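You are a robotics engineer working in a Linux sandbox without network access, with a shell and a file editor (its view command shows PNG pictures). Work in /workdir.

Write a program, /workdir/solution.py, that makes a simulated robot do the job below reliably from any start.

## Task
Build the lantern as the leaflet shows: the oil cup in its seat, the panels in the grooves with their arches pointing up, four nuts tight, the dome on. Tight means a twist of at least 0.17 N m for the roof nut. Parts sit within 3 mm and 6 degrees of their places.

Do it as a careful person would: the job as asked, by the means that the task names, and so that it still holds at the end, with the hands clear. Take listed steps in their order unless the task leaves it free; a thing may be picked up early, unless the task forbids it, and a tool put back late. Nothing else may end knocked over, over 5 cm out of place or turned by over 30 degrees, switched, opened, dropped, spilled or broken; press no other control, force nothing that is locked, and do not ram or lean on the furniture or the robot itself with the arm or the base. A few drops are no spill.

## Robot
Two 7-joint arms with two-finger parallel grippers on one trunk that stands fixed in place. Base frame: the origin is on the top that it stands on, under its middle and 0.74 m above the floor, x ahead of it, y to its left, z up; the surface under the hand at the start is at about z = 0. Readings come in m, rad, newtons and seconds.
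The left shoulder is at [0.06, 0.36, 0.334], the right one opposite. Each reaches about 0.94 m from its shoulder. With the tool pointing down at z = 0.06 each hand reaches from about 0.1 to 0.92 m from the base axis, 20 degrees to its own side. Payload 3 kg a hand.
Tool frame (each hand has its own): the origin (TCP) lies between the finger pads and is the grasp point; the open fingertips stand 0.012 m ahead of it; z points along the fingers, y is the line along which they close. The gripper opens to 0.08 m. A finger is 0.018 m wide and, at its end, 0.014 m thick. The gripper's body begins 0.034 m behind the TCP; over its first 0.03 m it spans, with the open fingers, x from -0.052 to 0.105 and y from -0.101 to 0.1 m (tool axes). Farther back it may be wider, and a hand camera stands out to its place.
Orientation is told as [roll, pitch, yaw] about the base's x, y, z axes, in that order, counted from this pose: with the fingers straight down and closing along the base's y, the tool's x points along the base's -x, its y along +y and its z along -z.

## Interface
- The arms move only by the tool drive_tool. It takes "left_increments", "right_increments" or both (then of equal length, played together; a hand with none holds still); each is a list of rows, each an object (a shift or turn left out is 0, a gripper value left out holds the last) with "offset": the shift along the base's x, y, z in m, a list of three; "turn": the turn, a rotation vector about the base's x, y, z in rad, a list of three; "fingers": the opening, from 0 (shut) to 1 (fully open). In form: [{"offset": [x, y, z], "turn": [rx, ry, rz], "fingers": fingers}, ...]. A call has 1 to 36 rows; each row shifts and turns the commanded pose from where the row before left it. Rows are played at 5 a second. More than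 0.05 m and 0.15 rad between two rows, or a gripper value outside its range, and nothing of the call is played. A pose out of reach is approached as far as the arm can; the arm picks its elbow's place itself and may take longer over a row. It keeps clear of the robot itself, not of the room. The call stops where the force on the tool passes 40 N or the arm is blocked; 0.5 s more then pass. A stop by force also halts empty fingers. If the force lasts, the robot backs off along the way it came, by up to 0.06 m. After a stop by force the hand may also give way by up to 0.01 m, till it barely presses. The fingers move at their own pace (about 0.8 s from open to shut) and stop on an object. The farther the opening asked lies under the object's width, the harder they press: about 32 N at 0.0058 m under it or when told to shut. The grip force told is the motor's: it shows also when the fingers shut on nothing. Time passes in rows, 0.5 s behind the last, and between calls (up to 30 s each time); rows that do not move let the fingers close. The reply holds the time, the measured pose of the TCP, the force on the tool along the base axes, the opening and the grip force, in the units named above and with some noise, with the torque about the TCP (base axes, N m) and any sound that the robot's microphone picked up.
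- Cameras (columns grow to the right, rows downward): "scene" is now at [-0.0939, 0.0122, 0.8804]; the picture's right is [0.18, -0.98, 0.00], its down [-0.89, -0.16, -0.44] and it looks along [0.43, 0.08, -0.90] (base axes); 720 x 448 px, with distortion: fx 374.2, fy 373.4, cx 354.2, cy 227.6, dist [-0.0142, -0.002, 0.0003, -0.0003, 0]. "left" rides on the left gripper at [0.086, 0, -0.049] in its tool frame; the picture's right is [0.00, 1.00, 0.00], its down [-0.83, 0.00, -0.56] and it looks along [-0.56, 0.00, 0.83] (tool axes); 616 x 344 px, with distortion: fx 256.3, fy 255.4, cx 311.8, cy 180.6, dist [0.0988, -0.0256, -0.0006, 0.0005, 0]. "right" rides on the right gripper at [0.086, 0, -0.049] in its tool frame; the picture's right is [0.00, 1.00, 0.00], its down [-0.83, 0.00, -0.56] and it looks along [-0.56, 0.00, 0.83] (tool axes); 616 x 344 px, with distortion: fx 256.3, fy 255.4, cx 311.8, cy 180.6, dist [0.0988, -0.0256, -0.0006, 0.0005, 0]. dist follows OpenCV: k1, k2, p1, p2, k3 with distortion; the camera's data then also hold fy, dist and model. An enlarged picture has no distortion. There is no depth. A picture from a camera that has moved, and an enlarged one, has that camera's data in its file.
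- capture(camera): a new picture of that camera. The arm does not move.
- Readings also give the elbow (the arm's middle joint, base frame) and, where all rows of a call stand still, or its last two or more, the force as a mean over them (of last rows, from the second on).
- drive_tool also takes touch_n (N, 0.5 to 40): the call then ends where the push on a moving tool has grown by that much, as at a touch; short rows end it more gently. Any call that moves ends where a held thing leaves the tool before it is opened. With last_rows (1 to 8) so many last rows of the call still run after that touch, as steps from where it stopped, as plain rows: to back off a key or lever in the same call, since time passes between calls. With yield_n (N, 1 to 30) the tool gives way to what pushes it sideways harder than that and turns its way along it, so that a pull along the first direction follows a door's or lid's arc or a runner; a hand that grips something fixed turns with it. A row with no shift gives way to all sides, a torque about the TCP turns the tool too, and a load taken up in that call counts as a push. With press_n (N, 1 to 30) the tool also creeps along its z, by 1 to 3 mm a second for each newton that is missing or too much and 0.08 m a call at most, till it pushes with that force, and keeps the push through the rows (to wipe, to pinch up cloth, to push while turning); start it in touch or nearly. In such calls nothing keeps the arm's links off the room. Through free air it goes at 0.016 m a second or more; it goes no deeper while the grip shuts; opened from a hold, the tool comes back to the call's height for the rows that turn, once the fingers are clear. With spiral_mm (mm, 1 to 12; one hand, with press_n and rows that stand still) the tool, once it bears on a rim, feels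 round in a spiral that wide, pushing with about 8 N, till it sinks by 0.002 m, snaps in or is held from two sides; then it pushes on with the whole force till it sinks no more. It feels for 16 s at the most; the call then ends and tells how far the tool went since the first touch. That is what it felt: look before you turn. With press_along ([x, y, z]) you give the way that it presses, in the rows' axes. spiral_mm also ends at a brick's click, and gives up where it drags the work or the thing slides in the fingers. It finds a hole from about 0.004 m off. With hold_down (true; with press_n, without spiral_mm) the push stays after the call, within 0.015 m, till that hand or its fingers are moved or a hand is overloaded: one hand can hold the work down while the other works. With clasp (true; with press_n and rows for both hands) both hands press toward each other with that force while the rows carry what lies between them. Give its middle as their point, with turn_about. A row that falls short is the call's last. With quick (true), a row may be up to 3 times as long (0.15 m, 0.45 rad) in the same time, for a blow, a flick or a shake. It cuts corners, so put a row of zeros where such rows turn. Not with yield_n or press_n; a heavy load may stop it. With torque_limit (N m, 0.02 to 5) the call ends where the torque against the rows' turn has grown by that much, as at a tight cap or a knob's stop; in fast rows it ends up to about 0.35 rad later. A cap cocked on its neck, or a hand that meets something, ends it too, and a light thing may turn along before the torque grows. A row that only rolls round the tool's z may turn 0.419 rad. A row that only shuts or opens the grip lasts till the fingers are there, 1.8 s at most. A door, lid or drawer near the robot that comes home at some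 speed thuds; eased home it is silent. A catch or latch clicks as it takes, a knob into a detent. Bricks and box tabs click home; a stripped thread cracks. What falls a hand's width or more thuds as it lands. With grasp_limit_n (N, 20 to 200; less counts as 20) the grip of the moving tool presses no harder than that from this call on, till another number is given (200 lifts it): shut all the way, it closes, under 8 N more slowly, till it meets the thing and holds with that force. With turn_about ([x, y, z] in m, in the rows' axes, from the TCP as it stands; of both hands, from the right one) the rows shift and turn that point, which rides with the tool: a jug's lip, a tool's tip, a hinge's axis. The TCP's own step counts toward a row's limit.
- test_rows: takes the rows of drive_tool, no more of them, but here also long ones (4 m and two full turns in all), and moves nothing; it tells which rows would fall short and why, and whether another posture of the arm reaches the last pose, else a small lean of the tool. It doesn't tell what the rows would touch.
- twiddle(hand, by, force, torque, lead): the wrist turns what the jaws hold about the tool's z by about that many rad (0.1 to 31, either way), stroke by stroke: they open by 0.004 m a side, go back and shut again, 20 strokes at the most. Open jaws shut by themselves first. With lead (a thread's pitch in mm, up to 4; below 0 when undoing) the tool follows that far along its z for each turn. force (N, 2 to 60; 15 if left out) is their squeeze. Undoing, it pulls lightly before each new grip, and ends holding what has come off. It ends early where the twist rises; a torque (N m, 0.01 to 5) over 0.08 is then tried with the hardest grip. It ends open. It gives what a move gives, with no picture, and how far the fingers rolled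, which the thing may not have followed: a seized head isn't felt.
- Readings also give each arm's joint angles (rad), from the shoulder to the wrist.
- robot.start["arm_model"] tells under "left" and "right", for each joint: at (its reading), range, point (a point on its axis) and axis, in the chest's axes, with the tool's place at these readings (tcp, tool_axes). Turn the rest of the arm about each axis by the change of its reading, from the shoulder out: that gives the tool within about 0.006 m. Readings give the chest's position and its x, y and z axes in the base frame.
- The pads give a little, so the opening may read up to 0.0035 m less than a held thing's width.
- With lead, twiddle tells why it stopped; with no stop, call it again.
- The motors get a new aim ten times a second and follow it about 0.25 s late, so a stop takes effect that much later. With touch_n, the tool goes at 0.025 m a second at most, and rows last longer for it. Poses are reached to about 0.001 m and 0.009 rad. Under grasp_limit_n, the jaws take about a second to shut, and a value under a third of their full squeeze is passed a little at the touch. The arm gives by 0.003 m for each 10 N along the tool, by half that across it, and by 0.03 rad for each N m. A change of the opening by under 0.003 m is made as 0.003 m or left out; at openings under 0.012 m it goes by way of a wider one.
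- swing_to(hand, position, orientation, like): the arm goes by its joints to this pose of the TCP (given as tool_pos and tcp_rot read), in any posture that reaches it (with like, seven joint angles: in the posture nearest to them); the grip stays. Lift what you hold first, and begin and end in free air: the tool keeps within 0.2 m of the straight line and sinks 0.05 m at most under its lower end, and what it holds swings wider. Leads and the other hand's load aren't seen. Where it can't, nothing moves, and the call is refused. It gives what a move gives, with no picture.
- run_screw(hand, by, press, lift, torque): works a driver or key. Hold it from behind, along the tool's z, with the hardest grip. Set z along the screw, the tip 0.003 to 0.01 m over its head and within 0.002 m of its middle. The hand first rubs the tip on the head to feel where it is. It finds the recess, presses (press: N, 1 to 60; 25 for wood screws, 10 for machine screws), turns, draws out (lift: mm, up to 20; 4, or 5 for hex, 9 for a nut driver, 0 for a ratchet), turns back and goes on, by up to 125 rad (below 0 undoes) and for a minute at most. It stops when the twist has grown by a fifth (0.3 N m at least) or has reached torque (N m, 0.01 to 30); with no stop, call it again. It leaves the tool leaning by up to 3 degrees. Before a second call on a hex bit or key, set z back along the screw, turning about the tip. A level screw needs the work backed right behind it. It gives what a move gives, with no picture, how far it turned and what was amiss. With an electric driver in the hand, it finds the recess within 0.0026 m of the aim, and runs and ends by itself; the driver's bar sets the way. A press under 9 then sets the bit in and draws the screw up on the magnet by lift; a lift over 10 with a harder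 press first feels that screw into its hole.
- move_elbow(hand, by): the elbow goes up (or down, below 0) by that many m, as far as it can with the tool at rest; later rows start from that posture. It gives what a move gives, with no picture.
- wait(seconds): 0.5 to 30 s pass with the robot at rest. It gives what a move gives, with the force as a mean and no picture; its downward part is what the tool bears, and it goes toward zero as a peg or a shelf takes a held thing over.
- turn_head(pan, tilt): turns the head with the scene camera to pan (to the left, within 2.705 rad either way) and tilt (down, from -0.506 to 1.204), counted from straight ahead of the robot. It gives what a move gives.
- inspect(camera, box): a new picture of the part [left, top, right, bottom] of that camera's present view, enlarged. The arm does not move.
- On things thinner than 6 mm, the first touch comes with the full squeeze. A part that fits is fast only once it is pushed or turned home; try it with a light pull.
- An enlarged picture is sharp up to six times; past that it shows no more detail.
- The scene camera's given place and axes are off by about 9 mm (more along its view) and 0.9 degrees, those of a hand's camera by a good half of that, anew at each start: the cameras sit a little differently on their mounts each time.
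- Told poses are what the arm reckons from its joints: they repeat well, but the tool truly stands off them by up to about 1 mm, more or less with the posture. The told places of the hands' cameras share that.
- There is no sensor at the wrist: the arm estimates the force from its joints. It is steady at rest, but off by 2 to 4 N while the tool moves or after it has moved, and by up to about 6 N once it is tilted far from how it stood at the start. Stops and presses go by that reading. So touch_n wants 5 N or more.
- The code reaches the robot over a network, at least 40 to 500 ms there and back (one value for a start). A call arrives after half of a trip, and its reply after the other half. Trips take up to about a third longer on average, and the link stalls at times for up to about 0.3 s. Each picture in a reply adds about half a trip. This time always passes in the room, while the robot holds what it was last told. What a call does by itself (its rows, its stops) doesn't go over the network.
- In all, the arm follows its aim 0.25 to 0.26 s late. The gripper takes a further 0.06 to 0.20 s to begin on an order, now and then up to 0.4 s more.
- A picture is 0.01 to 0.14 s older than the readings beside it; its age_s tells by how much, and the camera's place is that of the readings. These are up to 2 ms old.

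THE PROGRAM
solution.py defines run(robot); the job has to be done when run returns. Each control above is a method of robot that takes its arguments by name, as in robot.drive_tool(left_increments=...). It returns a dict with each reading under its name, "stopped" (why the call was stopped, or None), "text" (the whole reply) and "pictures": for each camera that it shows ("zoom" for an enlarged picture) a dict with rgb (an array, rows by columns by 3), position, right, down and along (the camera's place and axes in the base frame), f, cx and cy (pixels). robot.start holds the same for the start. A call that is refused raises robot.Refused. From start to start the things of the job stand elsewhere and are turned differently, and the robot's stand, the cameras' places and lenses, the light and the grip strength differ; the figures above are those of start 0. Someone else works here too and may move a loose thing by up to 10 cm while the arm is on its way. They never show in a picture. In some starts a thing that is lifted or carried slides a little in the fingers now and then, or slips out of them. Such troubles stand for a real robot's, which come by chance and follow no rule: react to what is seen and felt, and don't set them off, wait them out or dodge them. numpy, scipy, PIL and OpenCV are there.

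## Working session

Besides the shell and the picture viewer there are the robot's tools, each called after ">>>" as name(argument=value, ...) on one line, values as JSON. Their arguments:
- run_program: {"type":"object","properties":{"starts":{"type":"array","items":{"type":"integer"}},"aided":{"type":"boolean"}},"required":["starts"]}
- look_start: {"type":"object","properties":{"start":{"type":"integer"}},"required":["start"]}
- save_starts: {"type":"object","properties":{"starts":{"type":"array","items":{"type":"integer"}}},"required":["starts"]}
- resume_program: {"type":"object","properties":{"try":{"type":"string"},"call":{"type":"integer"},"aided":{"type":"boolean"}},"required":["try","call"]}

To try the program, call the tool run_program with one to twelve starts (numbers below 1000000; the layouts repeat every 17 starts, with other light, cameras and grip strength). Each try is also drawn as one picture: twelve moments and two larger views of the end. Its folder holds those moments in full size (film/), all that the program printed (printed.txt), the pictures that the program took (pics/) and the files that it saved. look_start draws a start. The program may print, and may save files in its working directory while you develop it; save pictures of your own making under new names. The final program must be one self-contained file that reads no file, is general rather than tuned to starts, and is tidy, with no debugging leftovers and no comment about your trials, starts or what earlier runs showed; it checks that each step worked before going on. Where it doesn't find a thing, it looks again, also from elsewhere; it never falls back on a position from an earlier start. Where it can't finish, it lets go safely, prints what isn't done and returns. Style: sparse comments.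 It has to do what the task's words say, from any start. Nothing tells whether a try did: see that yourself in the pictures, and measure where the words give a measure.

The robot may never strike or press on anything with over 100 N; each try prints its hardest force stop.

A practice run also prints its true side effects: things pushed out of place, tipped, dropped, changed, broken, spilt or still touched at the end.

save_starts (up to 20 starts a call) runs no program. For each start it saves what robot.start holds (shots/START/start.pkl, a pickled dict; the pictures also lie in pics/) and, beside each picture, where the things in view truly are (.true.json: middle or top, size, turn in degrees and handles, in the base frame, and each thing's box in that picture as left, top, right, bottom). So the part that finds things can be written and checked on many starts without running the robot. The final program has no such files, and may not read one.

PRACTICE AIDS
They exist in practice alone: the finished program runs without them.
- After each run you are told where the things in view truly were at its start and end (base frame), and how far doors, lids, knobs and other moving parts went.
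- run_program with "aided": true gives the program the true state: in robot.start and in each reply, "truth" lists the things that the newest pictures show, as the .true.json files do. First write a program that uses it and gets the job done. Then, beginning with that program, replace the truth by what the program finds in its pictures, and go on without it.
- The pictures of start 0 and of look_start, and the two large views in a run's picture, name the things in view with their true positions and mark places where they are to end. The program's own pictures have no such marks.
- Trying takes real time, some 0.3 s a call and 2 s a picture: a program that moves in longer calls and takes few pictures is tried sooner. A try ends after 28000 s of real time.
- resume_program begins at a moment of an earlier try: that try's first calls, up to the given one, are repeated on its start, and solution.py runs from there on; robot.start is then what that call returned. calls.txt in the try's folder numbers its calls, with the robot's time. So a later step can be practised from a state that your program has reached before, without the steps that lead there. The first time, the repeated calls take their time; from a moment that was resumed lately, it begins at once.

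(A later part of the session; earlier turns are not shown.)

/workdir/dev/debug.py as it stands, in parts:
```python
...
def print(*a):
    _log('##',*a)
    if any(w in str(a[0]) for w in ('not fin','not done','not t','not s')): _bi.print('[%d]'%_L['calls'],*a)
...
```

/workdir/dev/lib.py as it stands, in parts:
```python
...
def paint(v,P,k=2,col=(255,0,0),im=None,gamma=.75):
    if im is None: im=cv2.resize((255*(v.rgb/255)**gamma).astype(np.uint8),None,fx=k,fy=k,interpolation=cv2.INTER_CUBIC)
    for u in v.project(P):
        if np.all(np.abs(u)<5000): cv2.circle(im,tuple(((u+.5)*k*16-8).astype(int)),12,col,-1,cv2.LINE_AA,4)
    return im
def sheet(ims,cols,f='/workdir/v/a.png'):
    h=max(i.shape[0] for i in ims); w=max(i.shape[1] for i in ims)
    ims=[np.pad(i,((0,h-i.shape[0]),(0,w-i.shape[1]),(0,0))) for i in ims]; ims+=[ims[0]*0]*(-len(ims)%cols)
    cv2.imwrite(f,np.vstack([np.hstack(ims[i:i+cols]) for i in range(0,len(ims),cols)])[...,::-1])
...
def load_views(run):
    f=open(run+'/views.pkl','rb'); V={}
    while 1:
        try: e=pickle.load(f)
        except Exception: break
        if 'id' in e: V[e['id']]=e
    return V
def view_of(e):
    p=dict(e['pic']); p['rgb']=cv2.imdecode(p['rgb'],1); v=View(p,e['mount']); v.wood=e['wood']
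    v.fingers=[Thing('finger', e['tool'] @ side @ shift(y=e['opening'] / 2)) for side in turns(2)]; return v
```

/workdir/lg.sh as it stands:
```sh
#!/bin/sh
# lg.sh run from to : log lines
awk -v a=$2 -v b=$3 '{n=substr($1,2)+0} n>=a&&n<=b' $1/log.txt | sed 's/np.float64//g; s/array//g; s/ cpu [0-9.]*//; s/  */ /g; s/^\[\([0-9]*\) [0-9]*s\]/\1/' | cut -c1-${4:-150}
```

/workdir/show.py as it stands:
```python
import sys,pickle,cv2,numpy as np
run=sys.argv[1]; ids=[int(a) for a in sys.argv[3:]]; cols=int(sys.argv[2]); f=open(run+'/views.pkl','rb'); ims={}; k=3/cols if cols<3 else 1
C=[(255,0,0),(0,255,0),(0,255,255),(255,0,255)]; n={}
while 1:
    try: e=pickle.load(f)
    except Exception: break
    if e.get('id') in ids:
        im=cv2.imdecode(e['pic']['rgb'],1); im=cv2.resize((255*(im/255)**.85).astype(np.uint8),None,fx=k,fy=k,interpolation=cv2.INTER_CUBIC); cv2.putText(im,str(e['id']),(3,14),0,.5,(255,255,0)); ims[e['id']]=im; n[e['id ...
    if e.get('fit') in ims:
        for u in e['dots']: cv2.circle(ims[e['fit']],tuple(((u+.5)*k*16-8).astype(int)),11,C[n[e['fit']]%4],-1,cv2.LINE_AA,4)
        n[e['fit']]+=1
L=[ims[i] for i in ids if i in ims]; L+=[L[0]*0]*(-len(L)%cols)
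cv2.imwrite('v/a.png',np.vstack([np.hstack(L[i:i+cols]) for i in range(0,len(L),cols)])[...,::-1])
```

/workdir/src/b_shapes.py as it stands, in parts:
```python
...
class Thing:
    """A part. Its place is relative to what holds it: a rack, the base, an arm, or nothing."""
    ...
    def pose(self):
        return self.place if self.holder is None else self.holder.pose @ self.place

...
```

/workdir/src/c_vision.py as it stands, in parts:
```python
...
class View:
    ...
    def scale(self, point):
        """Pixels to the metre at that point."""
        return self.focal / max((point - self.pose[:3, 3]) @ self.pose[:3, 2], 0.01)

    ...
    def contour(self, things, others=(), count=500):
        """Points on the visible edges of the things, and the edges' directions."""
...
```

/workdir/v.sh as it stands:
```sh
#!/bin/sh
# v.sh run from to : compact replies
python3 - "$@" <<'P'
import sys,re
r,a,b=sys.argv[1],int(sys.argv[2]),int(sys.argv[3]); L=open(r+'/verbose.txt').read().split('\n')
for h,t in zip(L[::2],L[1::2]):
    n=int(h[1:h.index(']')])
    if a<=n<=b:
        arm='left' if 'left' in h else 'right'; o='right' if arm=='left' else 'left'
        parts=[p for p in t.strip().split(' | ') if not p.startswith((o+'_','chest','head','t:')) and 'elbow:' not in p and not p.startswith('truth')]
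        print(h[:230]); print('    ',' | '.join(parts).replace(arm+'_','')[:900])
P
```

```bash
cd /workdir; ./sum.sh runs/039_start6*; ./lg.sh runs/039_start61 70 90; ./lg.sh runs/039_start61 180 192
```

```text
== runs/039_start60
33:REFUSED swing_to | 42:lay_down nut | 354:STOP drive_tool stopped in row 1 (left hand): the force on the tool passed its limit at 40 | T5 | T1 | T4 | T1 | T4 | T1 | T4 | T1 | 569:!the dome stands off the place that was planned for | 598:END cpu 79.433795262
== runs/039_start61
44:lay_down nut | 82:!the nut cannot be made out in the fingers | 93:seek nut | 110:lay_down nut | 129:lay_down nut | 129:fetch nut | 149:seek nut | 189:!the nut is not where it was | 192:seek nut | 228:lay_down nut | 540:nut 7.2 | T5 | T1 | 591:nut 4.9 | T4 | T1 | 640:nut 7.6 | T5 | T1 | T4 | T1 | 745:END cpu 134.216305875
== runs/039_start62
24:lay_down nut | 24:fetch nut | 26:REFUSED swing_to | 48:seek nut | 67:lay_down nut | 198:cup 3.8 | felt -1.6 | 225:post 6.6 | felt -0.6 | 472:nut 7.6 | T4 | T1 | T4 | T1 | T5 | T1 | T4 | T1 | 680:END cpu 105.100319299
== runs/039_start63
55:!stopped (right hand): the held thing left the tool | 60:seek nut | 79:lay_down nut | 98:lay_down nut | 98:fetch nut | 118:seek nut | 138:lay_down nut | 188:!stopped in row 2 (left hand): the held thing left the tool | 193:seek nut | 212:lay_down nut | 529:!the nut is not where it was | 532:seek nut | 571:nut 7.2 | T5 | T2 | T5 | T4 | T4 | T1 | T5 | T2 | 798:END cpu 146.413721625
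== runs/039_start64
37:!stopped (right hand): the held thing left the tool | 42:seek nut | 60:lay_down nut | 100:lay_down nut | 137:lay_down nut | 192:!stopped in row 2 (left hand): the held thing left the tool | 197:seek nut | 244:!the post has its grooves on other sides than was planned for | 275:!the post has its grooves on other sides than was planned for | 308:!the post has its grooves on other sides than was planned for | 341:!the post has its grooves on other sides than was planned for | 413:panel 4.8 | 465:panel 9.1 | 492:roof 15.7 | felt 14.4 | 502:roof 13.1 | felt 12.1 | 512:roof 12.3 | felt 11.8 | 515:!the roof does not go into its place | 530:roof 14.2 | felt 11.3 | 540:roof 11.3 | felt 8.2 | 550:roof 4.2 | 554:!the roof is not seen in its place | 556:seek roof | 616:roof 6.0 | felt 0.4 | 646:nut 7.3 | T5 | T4 | 698:!stopped in row 2 (right hand): the held thing left the tool | 703:seek nut | T5 | T4 | 806:nut 7.3 | T5 | T4 | T5 | T4 | 935:END cpu 203.728962642
== runs/039_start65
23:drag | 29:!the base is not where it was | 37:lay_down nut | 72:REFUSED swing_to | 182:!the post cannot be made out in the fingers | 205:seek post | T5 | T5 | T5 | T4 | T5 | T4 | T5 | T4 | 736:END cpu 223.301784864
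== runs/039_start66
65:lay_down nut | 65:fetch nut | 87:seek nut | 105:lay_down nut | T5 | T1 | T4 | T1 | T4 | T1 | T5 | T1 | 643:END cpu 104.056327248
== runs/039_start67
23:lay_down nut | 23:fetch nut | 45:seek nut | 64:lay_down nut | 105:lay_down nut | 253:post 9.3 | felt -0.4 | 306:post 9.4 | felt -0.8 | 309:!the right hand fell short of its goal | T5 | T1 | T5 | T1 | T4 | T1 | 612:nut 7.5 | T4 | T1 | 668:END cpu 104.290595949
70 fit v70 nut 0.76 mv [ 1.7 2.3 -0.8] [ 0. -0. 2.] err [ 2. -0.2 -0.5] 0.0 tilt 93.0/93
72 fit v72 nut 0.67 mv [ 0.1 0.1 -1.1] [ 0. -0. -0.2] err [ 2.1 -0.1 -0.9] 0.0 tilt 93.0/93
72 take nut 
78 set_down left nut 
82 fit v82 nut* 0.24 mv [0.1 0.4 3.7] [ 0. -0. 0.] err [0.1 0.4 5.3] 0.0 tilt 8.3/8
82 fit v82 nut* 0.29 mv [ 0.4 0.5 -3.3] [ 0. -0. 0.] err [ 0.3 0.5 -4.7] 0.0 tilt 8.3/8
82 fit v82 nut* 0.26 mv [0.3 0.5 2.7] [ 0. -0. 0.] err [ 0.3 0.5 -6.7] 0.0 tilt 8.3/8
82 ## trouble: the nut cannot be made out in the fingers
82 recover 
86 set_down left nut 
89 release left nut 
181 fit v181 nut* 0.55 mv [ 0.2 -0.1 -3. ] [-0. -0. 0.] err [ 0.2 -0.7 -1.1] 0.0 tilt 15.7/15
181 fit v181 nut* 0.55 mv [ 0.2 -0.1 -0.1] [-0. -0. 0.] err [ 0.2 -0.7 -1.2] 0.0 tilt 15.7/15
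181 fit v181 nut* 0.43 mv [0.2 0.1 6. ] [-0. -0. 0.] err [ 0.1 -0.5 -3.1] 0.0 tilt 15.7/15
182 release left nut 
186 fit v186 nut 0.58 mv [1.1 0.6 0. ] [0. 0. 0.] err [ 0. -1.7 -0.3] 0.0 tilt 0.0/0
186 prepare nut
186 make_room nut
186 stand_up nut 
186 choose ('nut', 4.19, 'left', ([-0.47, 0.39, 0.35, 2.3 , 0.68, 0.67, -2.3 ]), 'pinch 1 tilt 31')
186 approach nut 
189 fit v189 nut 0.09 mv [-15.4 13.9 0. ] [ 0. -0. -5.4] err [85.2 -6.9 -4.7] 0.0 tilt 93.0/0
189 ## trouble: the nut is not where it was
189 recover 
192 seek nut
```

```bash
cd /workdir; ./lg.sh runs/039_start65 20 36; ./lg.sh runs/039_start65 172 212 | grep -v merit; ./v.sh runs/039_start67 305 312; python3 show.py runs/039_start65 2 29 182; cp v/a.png v/b.png; python3 show.py runs/039_start61 2 82 189
```

```text
20 identify v20 post rack 0.84 post rack 0.66 at [0.16 0.11 0. ] 
21 identify v21 base 0.76 base 0.76 at [ 0.19 -0.18 0. ] err [ 2.4 -1.9 0. ] 0.4 tilt 0.0/0
23 map_room ((0.745), (0.52), (-0.875), [(([ 0.54, -0.42]), -6)])
23 choose ('post', 3.81, 'right', ([0.9 , 0.47, 0.31, 1.8 , 0.63, 1.52, 0.76]), 'pinch 0 tilt 55')
23 choose ('post', 3.75, 'left', ([ 0.34, -0.55, 0.38, 2.88, 0.75, 1.49, 0.47]), 'pinch 0 tilt 46')
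23 choose ('post', 2.88, 'left', ([ 0.58, -0.66, 0.68, 2.82, 0.39, 1.11, -0.47]), 'pinch 0 tilt 12')
23 choose ('post', 2.64, 'left', ([ 1.1 , -0.35, 0.14, 2.69, 0.02, 1.01, -3.29]), 'pinch 0 tilt 12')
23 choose ('panel', 1.03, 'left', ([ 0.5 , 0.35, 0.02, 1.89, -0.01, 0.9 , -1.06]), 'pinch 0 tilt 0')
23 choose ('panel', 1.11, 'left', ([ 0.54, 0.25, 0.01, 2.03, -0. , 0.86, -1.03]), 'pinch 0 tilt 0')
23 choose ('panel', 1.25, 'left', ([ 0.55, 0.16, 0.04, 2.16, -0.01, 0.82, -0.99]), 'pinch 0 tilt 0')
23 choose ('panel', inf)
23 choose ('post', 3.57, 'right', ([0.84, 0.48, 0.38, 1.8 , 0.6 , 1.5 , 0.77]), 'pinch 0 tilt 55')
23 choose ('post', 3.31, 'left', ([ 0.15, -0.6 , 0.57, 2.87, 0.81, 1.57, 0.4 ]), 'pinch 0 tilt 46')
23 choose ('post', 2.65, 'left', ([ 0.38, -0.78, 0.88, 2.8 , 0.55, 1.19, -0.61]), 'pinch 0 tilt 12')
23 choose ('post', 1.96, 'left', ([ 1.19, -0.35, 0.05, 2.69, -0.01, 1.01, -3.26]), 'pinch 0 tilt 12')
23 choose ('panel', 0.7, 'left', ([ 0.5 , 0.35, 0.01, 1.89, -0.01, 0.9 , -1.06]), 'pinch 0 tilt 0')
23 choose ('panel', 0.7, 'left', ([ 0.57, 0.25, -0.02, 2.03, 0.01, 0.86, -1.03]), 'pinch 0 tilt 0')
23 choose ('panel', 0.71, 'left', ([ 0.59, 0.16, -0. , 2.16, 0. , 0.82, -0.99]), 'pinch 0 tilt 0')
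23 choose ('panel', inf)
23 ## site [ 0.07 -0.02 -0. ] inf 0.35045232494150524 0
23 choose ('post', 3.38, 'right', ([0.92, 0.4 , 0.32, 1.86, 0.55, 1.39, 0.79]), 'pinch 0 tilt 46')
23 choose ('post', 3.17, 'right', ([0.88, 0.12, 0.4 , 2.19, 0.36, 1.08, 0.86]), 'pinch 0 tilt 24')
23 choose ('post', 2.57, 'left', ([ 0.43, -0.75, 0.83, 2.81, 0.51, 1.17, -0.57]), 'pinch 0 tilt 12')
23 choose ('post', 1.91, 'left', ([ 0.64, -0.26, 0.61, 2.54, 0.09, 1.23, -0.21]), 'pinch 0 tilt 24')
23 choose ('panel', 0.7, 'left', ([ 0.52, 0.35, -0.01, 1.89, 0. , 0.9 , -1.06]), 'pinch 0 tilt 0')
23 choose ('panel', 0.7, 'left', ([ 0.57, 0.25, -0.02, 2.03, 0.01, 0.86, -1.03]), 'pinch 0 tilt 0')
23 choose ('panel', 0.71, 'left', ([ 0.63, 0.16, -0.05, 2.16, 0.01, 0.82, -1. ]), 'pinch 0 tilt 0')
23 choose ('panel', 1.77, 'left', ([ 0.08, 0.04, 0.51, 2.36, 0.26, 0.64, -1.18]), 'pinch 0 tilt 12')
23 ## site [0.07 0.02 0. ] 18.737246631457452 0.47778000775576884 1
23 choose ('post', 3.38, 'right', ([0.92, 0.4 , 0.32, 1.86, 0.55, 1.39, 0.79]), 'pinch 0 tilt 46')
23 choose ('post', 3.19, 'right', ([0.96, 0.2 , 0.26, 2.1 , 0.5 , 1.25, 0.75]), 'pinch 0 tilt 36')
23 choose ('post', 2.55, 'left', ([ 0.61, -0.65, 0.65, 2.82, 0.37, 1.11, -0.45]), 'pinch 0 tilt 12')
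23 choose ('post', 1.93, 'left', ([ 1.01, -0.36, 0.23, 2.69, 0.06, 1.02, -3.32]), 'pinch 0 tilt 12')
23 choose ('panel', 0.71, 'left', ([ 0.51, 0.35, 0.01, 1.89, -0. , 0.9 , -1.06]), 'pinch 0 tilt 0')
23 choose ('panel', 0.7, 'left', ([ 0.59, 0.25, -0.05, 2.03, 0.02, 0.86, -1.04]), 'pinch 0 tilt 0')
23 choose ('panel', 0.71, 'left', ([ 0.57, 0.16, 0.01, 2.16, -0. , 0.82, -0.99]), 'pinch 0 tilt 0')
23 choose ('panel', 1.18, 'left', ([ 0.62, 0.07, 0. , 2.28, -0. , 0.79, -0.95]), 'pinch 0 tilt 0')
23 ## site [0.05 0.05 0. ] 17.992434844010994 1.0276984019680269 0
23 choose ('post', 3.39, 'right', ([0.94, 0.4 , 0.29, 1.86, 0.56, 1.4 , 0.78]), 'pinch 0 tilt 46')
23 choose ('post', 3.29, 'right', ([0.97, 0.2 , 0.25, 2.1 , 0.5 , 1.26, 0.75]), 'pinch 0 tilt 36')
23 choose ('post', 2.74, 'left', ([ 0.99, -0.39, 0.25, 2.7 , 0.03, 1.24, -3.32]), 'pinch 0 tilt 24')
23 choose ('post', 1.85, 'left', ([ 0.64, -0.51, 0.53, 2.78, 0.57, 0.95, 0.95]), 'pinch 0 tilt 12')
23 choose ('panel', 0.71, 'left', ([ 0.52, 0.35, -0. , 1.89, 0. , 0.9 , -1.06]), 'pinch 0 tilt 0')
23 choose ('panel', 0.7, 'left', ([ 0.53, 0.25, 0.02, 2.03, -0.01, 0.86, -1.02]), 'pinch 0 tilt 0')
23 choose ('panel', 0.84, 'left', ([ 0.56, 0.16, 0.03, 2.16, -0.01, 0.82, -0.99]), 'pinch 0 tilt 0')
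23 choose ('panel', 1.22, 'left', ([ 0.6 , 0.07, 0.03, 2.28, -0. , 0.79, -0.95]), 'pinch 0 tilt 0')
23 ## site [0.02 0.07 0. ] 18.661174456090766 0.8048070816724145 0
23 choose ('post', 3.75, 'right', ([0.96, 0.4 , 0.27, 1.86, 0.57, 1.4 , 0.78]), 'pinch 0 tilt 46')
23 choose ('post', 3.3, 'left', ([ 0.15, -0.6 , 0.57, 2.87, 0.81, 1.56, 0.4 ]), 'pinch 0 tilt 46')
23 choose ('post', 2.81, 'left', ([ 0.97, -0.39, 0.27, 2.7 , 0.04, 1.24, -3.33]), 'pinch 0 tilt 24')
23 choose ('post', 1.99, 'left', ([ 0.57, -0.53, 0.6 , 2.78, 0.61, 0.97, 0.92]), 'pinch 0 tilt 12')
23 choose ('panel', 0.71, 'left', ([ 0.52, 0.35, -0. , 1.89, 0. , 0.9 , -1.06]), 'pinch 0 tilt 0')
23 choose ('panel', 0.72, 'left', ([ 0.54, 0.25, 0.01, 2.03, -0. , 0.86, -1.03]), 'pinch 0 tilt 0')
23 choose ('panel', 1.3, 'left', ([ 0.58, 0.16, 0. , 2.16, -0. , 0.82, -0.99]), 'pinch 0 tilt 0')
23 choose ('panel', 1.95, 'left', ([ 0.73, 0.13, -0.06, 2.17, -0.19, 0.97, -0.79]), 'pinch 0 tilt 12')
23 ## site [-0.02 0.07 0. ] 22.82450257069262 0.30205997629887893 0
23 choose ('post', 3.38, 'right', ([0.95, 0.4 , 0.28, 1.86, 0.57, 1.4 , 0.78]), 'pinch 0 tilt 46')
23 choose ('post', 2.89, 'right', ([0.86, 0.12, 0.42, 2.19, 0.36, 1.08, 0.86]), 'pinch 0 tilt 24')
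23 choose ('post', 2.21, 'left', ([ 0.25, -0.91, 1. , 2.79, 0.67, 1.28, -0.72]), 'pinch 0 tilt 12')
23 choose ('post', 1.55, 'left', ([ 0.66, -0.42, 0.59, 2.68, 0.22, 1.03, -0.31]), 'pinch 0 tilt 12')
23 choose ('panel', 0.71, 'left', ([ 0.52, 0.35, -0. , 1.89, 0. , 0.9 , -1.06]), 'pinch 0 tilt 0')
23 choose ('panel', 0.71, 'left', ([ 0.55, 0.25, -0.01, 2.03, 0. , 0.86, -1.03]), 'pinch 0 tilt 0')
23 choose ('panel', 0.71, 'left', ([ 0.61, 0.16, -0.03, 2.16, 0.01, 0.82, -1. ]), 'pinch 0 tilt 0')
23 choose ('panel', 0.72, 'left', ([ 0.66, 0.07, -0.04, 2.28, 0. , 0.79, -0.95]), 'pinch 0 tilt 0')
23 ## site [ 0.12 -0.04 -0. ] 16.21774040805763 0.35031911048135744 2
23 choose ('post', 3.38, 'right', ([0.93, 0.4 , 0.31, 1.86, 0.56, 1.4 , 0.79]), 'pinch 0 tilt 46')
23 choose ('post', 2.64, 'right', ([0.87, 0.12, 0.41, 2.19, 0.36, 1.08, 0.86]), 'pinch 0 tilt 24')
23 choose ('post', 2.32, 'left', ([ 0.59, -0.65, 0.66, 2.82, 0.37, 1.11, -0.46]), 'pinch 0 tilt 12')
23 choose ('post', 1.56, 'left', ([ 0.97, -0.36, 0.28, 2.69, 0.08, 1.02, -0.19]), 'pinch 0 tilt 12')
23 choose ('panel', 0.7, 'left', ([ 0.51, 0.35, -0. , 1.89, 0. , 0.9 , -1.06]), 'pinch 0 tilt 0')
23 choose ('panel', 0.7, 'left', ([ 0.58, 0.25, -0.04, 2.03, 0.01, 0.86, -1.04]), 'pinch 0 tilt 0')
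23 choose ('panel', 0.7, 'left', ([ 0.59, 0.16, -0.01, 2.16, 0. , 0.82, -0.99]), 'pinch 0 tilt 0')
23 choose ('panel', 0.47, 'left', ([ 0.64, 0.07, -0.02, 2.28, 0. , 0.79, -0.95]), 'pinch 0 tilt 0')
23 ## site [0.13 0.03 0. ] 15.458240260940336 0.4774695702944253 1
23 choose ('post', 3.39, 'right', ([0.93, 0.4 , 0.31, 1.86, 0.56, 1.4 , 0.79]), 'pinch 0 tilt 46')
23 choose ('post', 2.63, 'right', ([0.83, 0.12, 0.45, 2.19, 0.35, 1.08, 0.86]), 'pinch 0 tilt 24')
23 choose ('post', 2.48, 'left', ([ 0.61, -0.64, 0.64, 2.82, 0.36, 1.1 , -0.45]), 'pinch 0 tilt 12')
23 choose ('post', 1.82, 'left', ([ 0.75, -0.4 , 0.5 , 2.68, 0.18, 1.03, -0.27]), 'pinch 0 tilt 12')
23 choose ('panel', 0.71, 'left', ([ 0.54, 0.35, -0.03, 1.89, 0.01, 0.9 , -1.07]), 'pinch 0 tilt 0')
23 choose ('panel', 0.7, 'left', ([ 0.57, 0.25, -0.02, 2.03, 0.01, 0.86, -1.03]), 'pinch 0 tilt 0')
23 choose ('panel', 0.71, 'left', ([ 0.59, 0.16, -0. , 2.16, 0. , 0.82, -0.99]), 'pinch 0 tilt 0')
23 choose ('panel', 0.47, 'left', ([ 0.58, 0.07, 0.04, 2.28, -0. , 0.79, -0.95]), 'pinch 0 tilt 0')
23 ## site [0.09 0.09 0. ] 15.901489440295059 1.027694943614048 0
23 choose ('post', 3.69, 'right', ([0.93, 0.4 , 0.3 , 1.86, 0.56, 1.4 , 0.79]), 'pinch 0 tilt 46')
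23 choose ('post', 2.86, 'right', ([0.94, 0.12, 0.34, 2.19, 0.37, 1.08, 0.85]), 'pinch 0 tilt 24')
23 choose ('post', 2.79, 'left', ([ 0.32, -0.84, 0.94, 2.8 , 0.61, 1.23, -0.66]), 'pinch 0 tilt 12')
23 choose ('post', 1.98, 'left', ([ 0.77, -0.48, 0.4 , 2.79, 0.49, 0.91, 1.01]), 'pinch 0 tilt 12')
23 choose ('panel', 0.71, 'left', ([ 0.5 , 0.35, 0.02, 1.89, -0.01, 0.9 , -1.06]), 'pinch 0 tilt 0')
23 choose ('panel', 0.73, 'left', ([ 0.55, 0.25, -0.01, 2.03, 0. , 0.86, -1.03]), 'pinch 0 tilt 0')
23 choose ('panel', 0.83, 'left', ([ 0.58, 0.16, 0.01, 2.16, -0. , 0.82, -0.99]), 'pinch 0 tilt 0')
23 choose ('panel', 0.81, 'left', ([ 0.64, 0.07, -0.01, 2.28, 0. , 0.79, -0.95]), 'pinch 0 tilt 0')
23 ## site [0.04 0.12 0. ] 18.121424444993465 0.8047193408984974 0
23 drag 
23 approach base 
27 fit v27 base 0.86 mv [-3. 1.4 0. ] [0. 0. 0.1] err [-0.6 -0.5 0. ] 0.5 tilt 0.0/0
29 fit v29 base 0.05 mv [3.5 0.1 0. ] [0. 0. 1.6] err [-58.1 -65.4 0. ] -18.8 tilt 0.0/0
29 ## trouble: the base is not where it was
29 recover 
179 insert right post 
180 fit v180 post* 0.34 mv [-0.6 0.6 0. ] [ 0.4 0.3 -0.1] err [0.1 0.8 0.9] -0.1 tilt 0.6/0
180 fit v180 post* 0.31 mv [-0. 0. -4.7] [-0. -0. 0.] err [ 0.4 0.6 -6.8] -0.0 tilt 0.2/0
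180 fit v180 post* 0.44 mv [-1.1 -1.4 0.1] [-0.7 0.7 -0. ] err [ 0. -0.2 -6.7] -0.1 tilt 1.0/0
180 fit v180 post* 0.34 mv [-0. 0. 3.1] [-0. -0. 0.] err [ 0.4 0.6 -7. ] -0.0 tilt 0.2/0
180 fit v180 post* 0.42 mv [-1.1 -1.4 0.1] [-0.7 0.7 -0. ] err [ 0. -0.1 -6.9] -0.1 tilt 1.0/0
182 fit v182 post* 0.25 mv [ 0.5 -0.4 -0.1] [-0.3 -0.3 -0.1] err [-0.5 -1.1 -8.6] 0.3 tilt 0.3/1
182 fit v182 post* 0.22 mv [-0. 0. -1.2] [ 0. -0. -0.] err [ -0.7 -1. -12.7] 0.4 tilt 0.2/1
182 fit v182 post* 0.26 mv [ 0.5 0.1 -0. ] [ 0.1 -0.2 -0.1] err [ -0.4 -1. -12.7] 0.3 tilt 0.3/1
182 fit v182 post* 0.20 mv [-0. 0. 1.4] [ 0. -0. -0.] err [ -0.7 -1. -18.2] 0.4 tilt 0.2/1
182 fit v182 post* 0.22 mv [0.5 0.8 0. ] [ 0.5 -0.2 -0.1] err [ -0.4 -0.7 -18.1] 0.3 tilt 0.7/1
182 ## trouble: the post cannot be made out in the fingers
182 recover post
188 insert right post 
189 fit v189 post* 0.24 mv [ 0.2 -1.1 -0. ] [-0.5 0.1 0. ] err [-0.2 -1.6 -7.7] 0.4 tilt 0.4/1
189 fit v189 post* 0.24 mv [ 0. -0. -2.5] [ 0. -0. 0.] err [ -0.5 -1. -13.2] 0.4 tilt 0.2/1
189 fit v189 post* 0.27 mv [ 0.3 -0.6 0. ] [-0.1 0.1 -0.1] err [ -0.1 -1.4 -13.2] 0.3 tilt 0.1/1
189 fit v189 post* 0.20 mv [ 0. -0. 0.8] [ 0. -0. 0.] err [ -0.5 -1. -18. ] 0.4 tilt 0.2/1
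189 fit v189 post* 0.24 mv [ 0.5 -0.1 0. ] [ 0.1 -0. -0.1] err [ -0.1 -1.2 -17.9] 0.3 tilt 0.3/1
189 ## trouble: the post cannot be made out in the fingers
189 recover post
192 insert right post 
193 fit v193 post* 0.24 mv [ 0.2 -1.2 0. ] [-0.6 0. -0.1] err [-0.2 -1.6 -7.8] 0.3 tilt 0.4/1
193 fit v193 post* 0.21 mv [ 0. -0. -2.5] [ 0. -0. 0.] err [ -0.4 -1. -13.3] 0.4 tilt 0.2/1
193 fit v193 post* 0.26 mv [ 0.2 -0.5 0. ] [-0.1 0.1 -0. ] err [ -0.1 -1.4 -13.3] 0.3 tilt 0.1/1
193 fit v193 post* 0.21 mv [ 0. -0. 0.7] [ 0. -0. 0.] err [ -0.4 -1. -18.2] 0.4 tilt 0.2/1
193 fit v193 post* 0.23 mv [0.2 0. 0. ] [0.2 0.1 0. ] err [ -0.1 -1.1 -18.1] 0.4 tilt 0.3/1
193 ## trouble: the post cannot be made out in the fingers
193 recover post
195 insert right post 
196 fit v196 post* 0.24 mv [ 0.2 -1.2 0. ] [-0.6 0. -0.1] err [-0.2 -1.6 -7.8] 0.3 tilt 0.5/1
196 fit v196 post* 0.22 mv [ 0. 0. -2.6] [ 0. -0. 0.] err [ -0.4 -1. -13.4] 0.4 tilt 0.2/1
196 fit v196 post* 0.26 mv [ 0.3 -0.6 0. ] [-0.2 0.1 -0. ] err [ -0.1 -1.4 -13.4] 0.3 tilt 0.1/1
196 fit v196 post* 0.21 mv [ 0. -0. 0.6] [ 0. -0. 0.] err [ -0.4 -1. -18.2] 0.4 tilt 0.2/1
196 fit v196 post* 0.24 mv [ 0.4 -0.1 0. ] [0.1 0. 0. ] err [ -0. -1.2 -18.2] 0.4 tilt 0.3/1
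196 ## trouble: the post cannot be made out in the fingers
196 recover post
198 set_down right post 
202 release right post 
205 seek post
[305] drive_tool {'right_increments': '1 rows sum [-0.17 -0.28 -3.1 ] [ 0.12 -0.12  0.26] []'} 
     tool_pos: [0.3409, -0.0112, 0.1052] | tcp_rot: [0.004, 0.01, -0.998] | contact_force: [0.7, 1.0, 0.2] | wrist_torque: [0.06, -0.1, -0.05] | opening: 0.0139 | grasp_force: 35.8 | joint angles: [0.876, 0.162, 0.016, 2.576, 0.016, 0.398, 1.874] | right joints allow a turn about the tool's z of: [0.175, -6.283]
[306] drive_tool {'right_increments': '9 rows sum [ -0.27   0.62 -17.1 ] [-0.06  0.38 -0.25] []', 'touch_n': 6} 
     tool_pos: [0.3403, -0.0104, 0.1015] | tcp_rot: [0.002, 0.01, -0.998] | contact_force: [0.9, 0.6, 0.1] | wrist_torque: [-0.03, 0.11, -0.01] | opening: 0.0139 | grasp_force: 36.2 | joint angles: [0.876, 0.173, 0.017, 2.574, 0.016, 0.389, 1.876] | right joints allow a turn about the tool's z of: [0.175, -6.283] | stopped in row 4 (right hand): the force on the tool changed by as much as was asked; the commanded pose now lies on the row's line, as far along as the tool got
[307] drive_tool {'right_increments': '3 rows sum [0 0 0] [0. 0. 0.] []', 'press_n': 8, 'press_along': [0, 0, -1], 'spiral_mm': 4} 
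     tool_pos: [0.3414, -0.0108, 0.0913] | tcp_rot: [0.007, 0.021, -1.001] | contact_force: [0.8, 0.3, 8.1] | mean force: [-0.25, -0.14, 6.9] | wrist_torque: [0.16, 0.2, -0.14] | opening: 0.0139 | grasp_force: 36.2 | joint angles: [0.86, 0.202, 0.03, 2.578, 0.037, 0.349, 1.859] | right joints allow a turn about the tool's z of: [0.873, -6.283] | the right tool went since the first touch: [0.0003, -0.0003, -0.0009]
[308] drive_tool {'right_increments': '1 rows sum [0 0 0] [0. 0. 0.] [np.float64(0.35)]'} 
     tool_pos: [0.3414, -0.0105, 0.0913] | tcp_rot: [0.007, 0.019, -1.001] | contact_force: [1.0, -0.4, 1.3] | mean force: [0.96, -0.41, 1.35] | wrist_torque: [0.04, 0.03, -0.09] | opening: 0.0279 | grasp_force: 0.1 | joint angles: [0.864, 0.202, 0.028, 2.576, 0.033, 0.351, 1.862] | right joints allow a turn about the tool's z of: [0.873, -6.283]
[309] drive_tool {'right_increments': '3 rows sum [ 0.  0. 30.] [0. 0. 0.] []'} 
     tool_pos: [0.3403, -0.0126, 0.1167] | tcp_rot: [-0.005, 0.014, -1.002] | contact_force: [-0.5, 0.9, -0.4] | wrist_torque: [0.11, -0.19, -0.08] | opening: 0.0279 | grasp_force: 0.1 | joint angles: [0.864, 0.126, 0.026, 2.58, 0.028, 0.436, 1.866] | right joints allow a turn about the tool's z of: [0.175, -6.283]
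[310] drive_tool {'left_increments': '1 rows sum [0 0 0] [0. 0. 0.] [1.0]'} 
     tool_pos: [0.3317, 0.3599, 0.6136] | tcp_rot: [0.002, 0.002, -0.619] | contact_force: [2.4, -1.9, -1.6] | mean force: [2.39, -1.83, -1.58] | wrist_torque: [0.37, 0.29, 0.05] | opening: 0.08 | grasp_force: 0.1 | joint angles: [0.016, -0.749, -0.005, 2.0, -0.007, 1.89, -0.613] | left joints allow a turn about the tool's z of: [5.411, -5.061]
[311] drive_tool {'right_increments': '5 rows sum [  0.   0. 100.] [0. 0. 0.] []'} 
     tool_pos: [0.3406, -0.0127, 0.2173] | tcp_rot: [-0.005, 0.014, -1.002] | contact_force: [1.8, 0.5, -1.3] | wrist_torque: [0.09, -0.04, 0.02] | opening: 0.0279 | grasp_force: 0.1 | joint angles: [0.85, -0.124, 0.037, 2.543, 0.03, 0.723, 1.868] | right joints allow a turn about the tool's z of: [0.175, -5.585]
[312] drive_tool {'right_increments': '1 rows sum [0 0 0] [0. 0. 0.] [1.0]'} 
     tool_pos: [0.3406, -0.0126, 0.2171] | tcp_rot: [-0.005, 0.014, -1.002] | contact_force: [1.8, 0.5, -1.4] | mean force: [1.76, 0.58, -1.39] | wrist_torque: [0.1, -0.03, 0.0] | opening: 0.08 | grasp_force: 0.0 | joint angles: [0.85, -0.124, 0.037, 2.543, 0.03, 0.723, 1.868] | right joints allow a turn about the tool's z of: [0.175, -5.585]
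```

View /workdir/v/b.png

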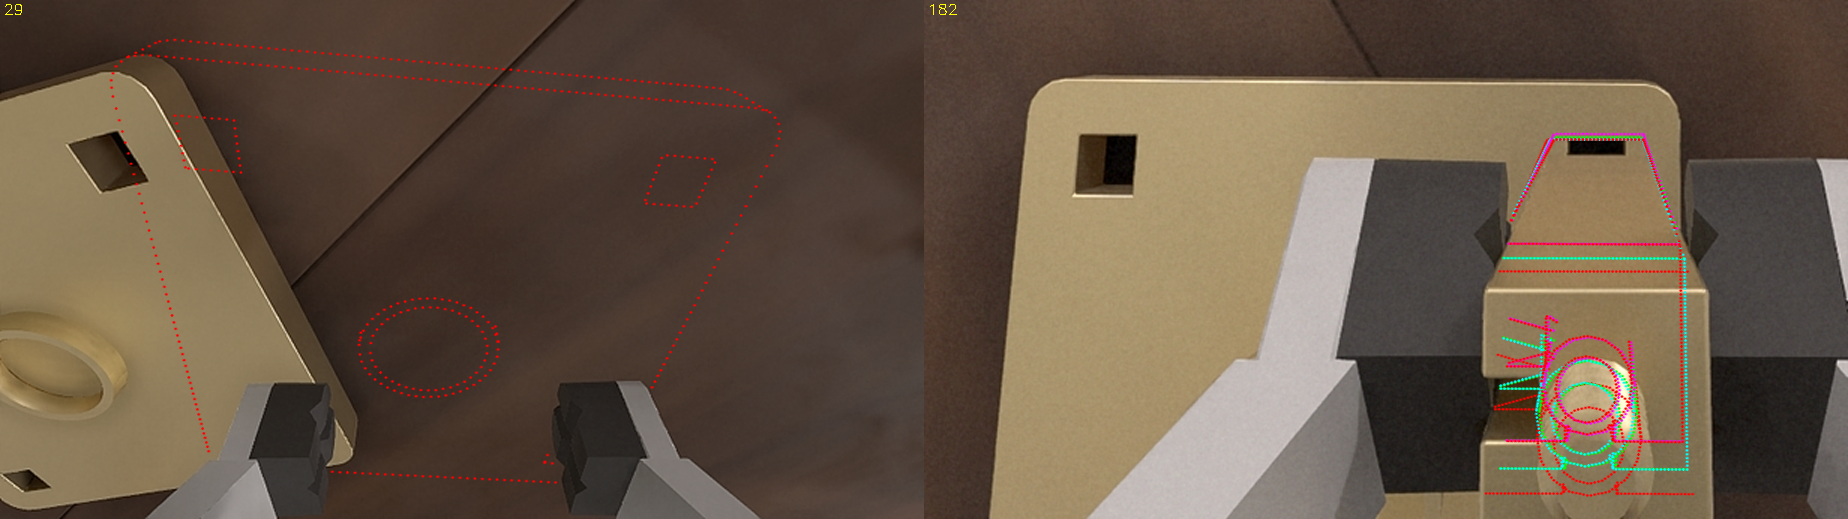

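View /workdir/v/a.png

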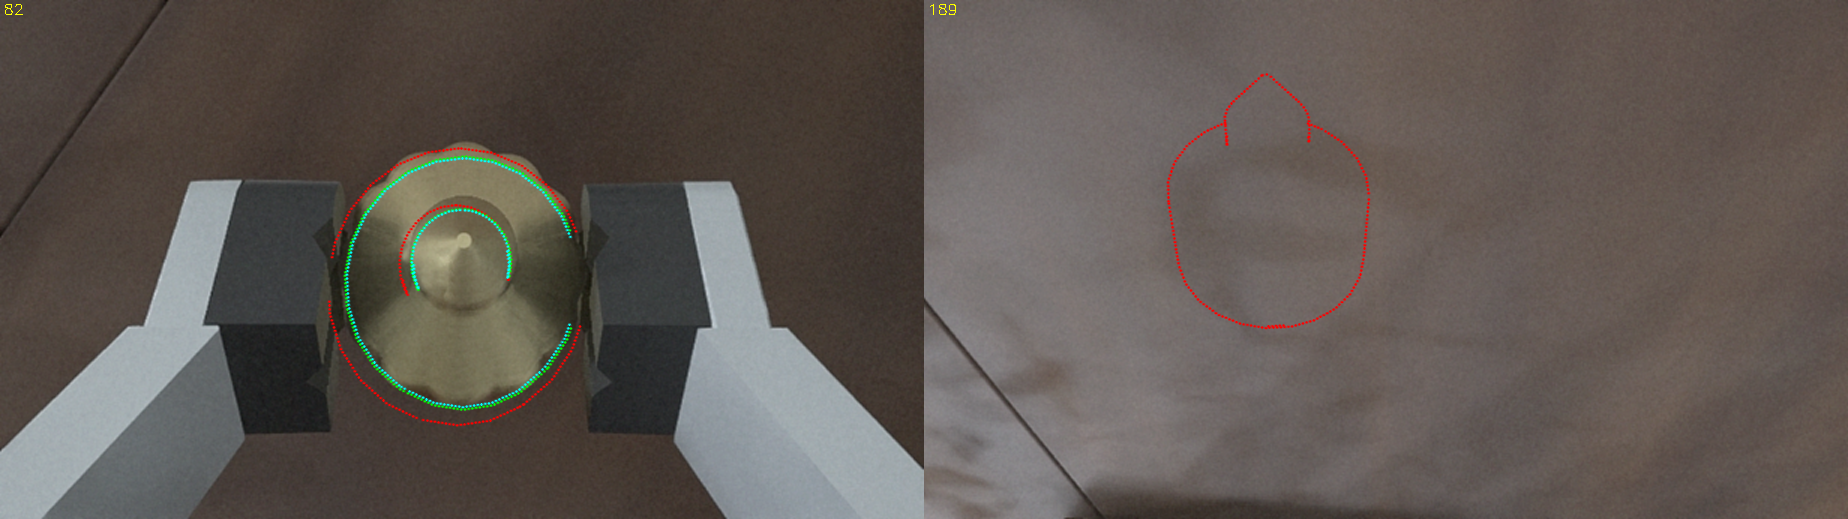

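```bash
cd /workdir; ./lg.sh runs/039_start65 160 179 | grep -v merit; python3 - <<'P'
exec(open('/workdir/dev/lib.py').read())
V=load_views('runs/039_start65'); e=V[180]; v=view_of(e)
known=[Thing(k,p) for k,p,h in e['state']]
for t in known: t.load=[]
t=[t for t,(k,p,h) in zip(known,e['state']) if h=='right'][0]
im=paint(v,v.contour([t],[])[0],k=3)
sheet([im],1)
print(v.scale(t.pose[:3,3]))
P
```

```text
160 ## cup left [ 0. 0.5 -0.5] [-0.8 -0.5 2.3]
160 release left cup base 
164 fit v164 base 0.77 mv [-0.1 0.1 0. ] [0. 0. 0.1] err [-1. -0.7 0. ] 0.1 tilt 0.0/0
164 fit v164 cup 0.79 mv [0.4 0. 0. ] [ 0. 0. -0.] err [-0.6 -0.7 0. ] 0.0 tilt 0.0/0
164 fit v164 cup 0.63 mv [ 0.3 0.1 -7.2] [ 0. 0. -0.] err [-0.8 -0.6 -0.2] 0.0 tilt 0.0/0
164 choose ('post', 3.39, 'right', ([0.95, 0.4 , 0.29, 1.86, 0.56, 1.4 , 0.78]), 'pinch 0 tilt 46')
164 approach post 
169 fit v169 post rack 0.85 mv [-2.1 0.8 0. ] [ 0. 0. -0.1] 
171 fit v171 post 0.77 mv [0.1 0.1 0. ] [-0.2 -0. -0.2] err [-0.3 -0.3 -0.5] -0.2 tilt 0.2/0
171 take post 
179 insert right post 
4716.25760274703
```

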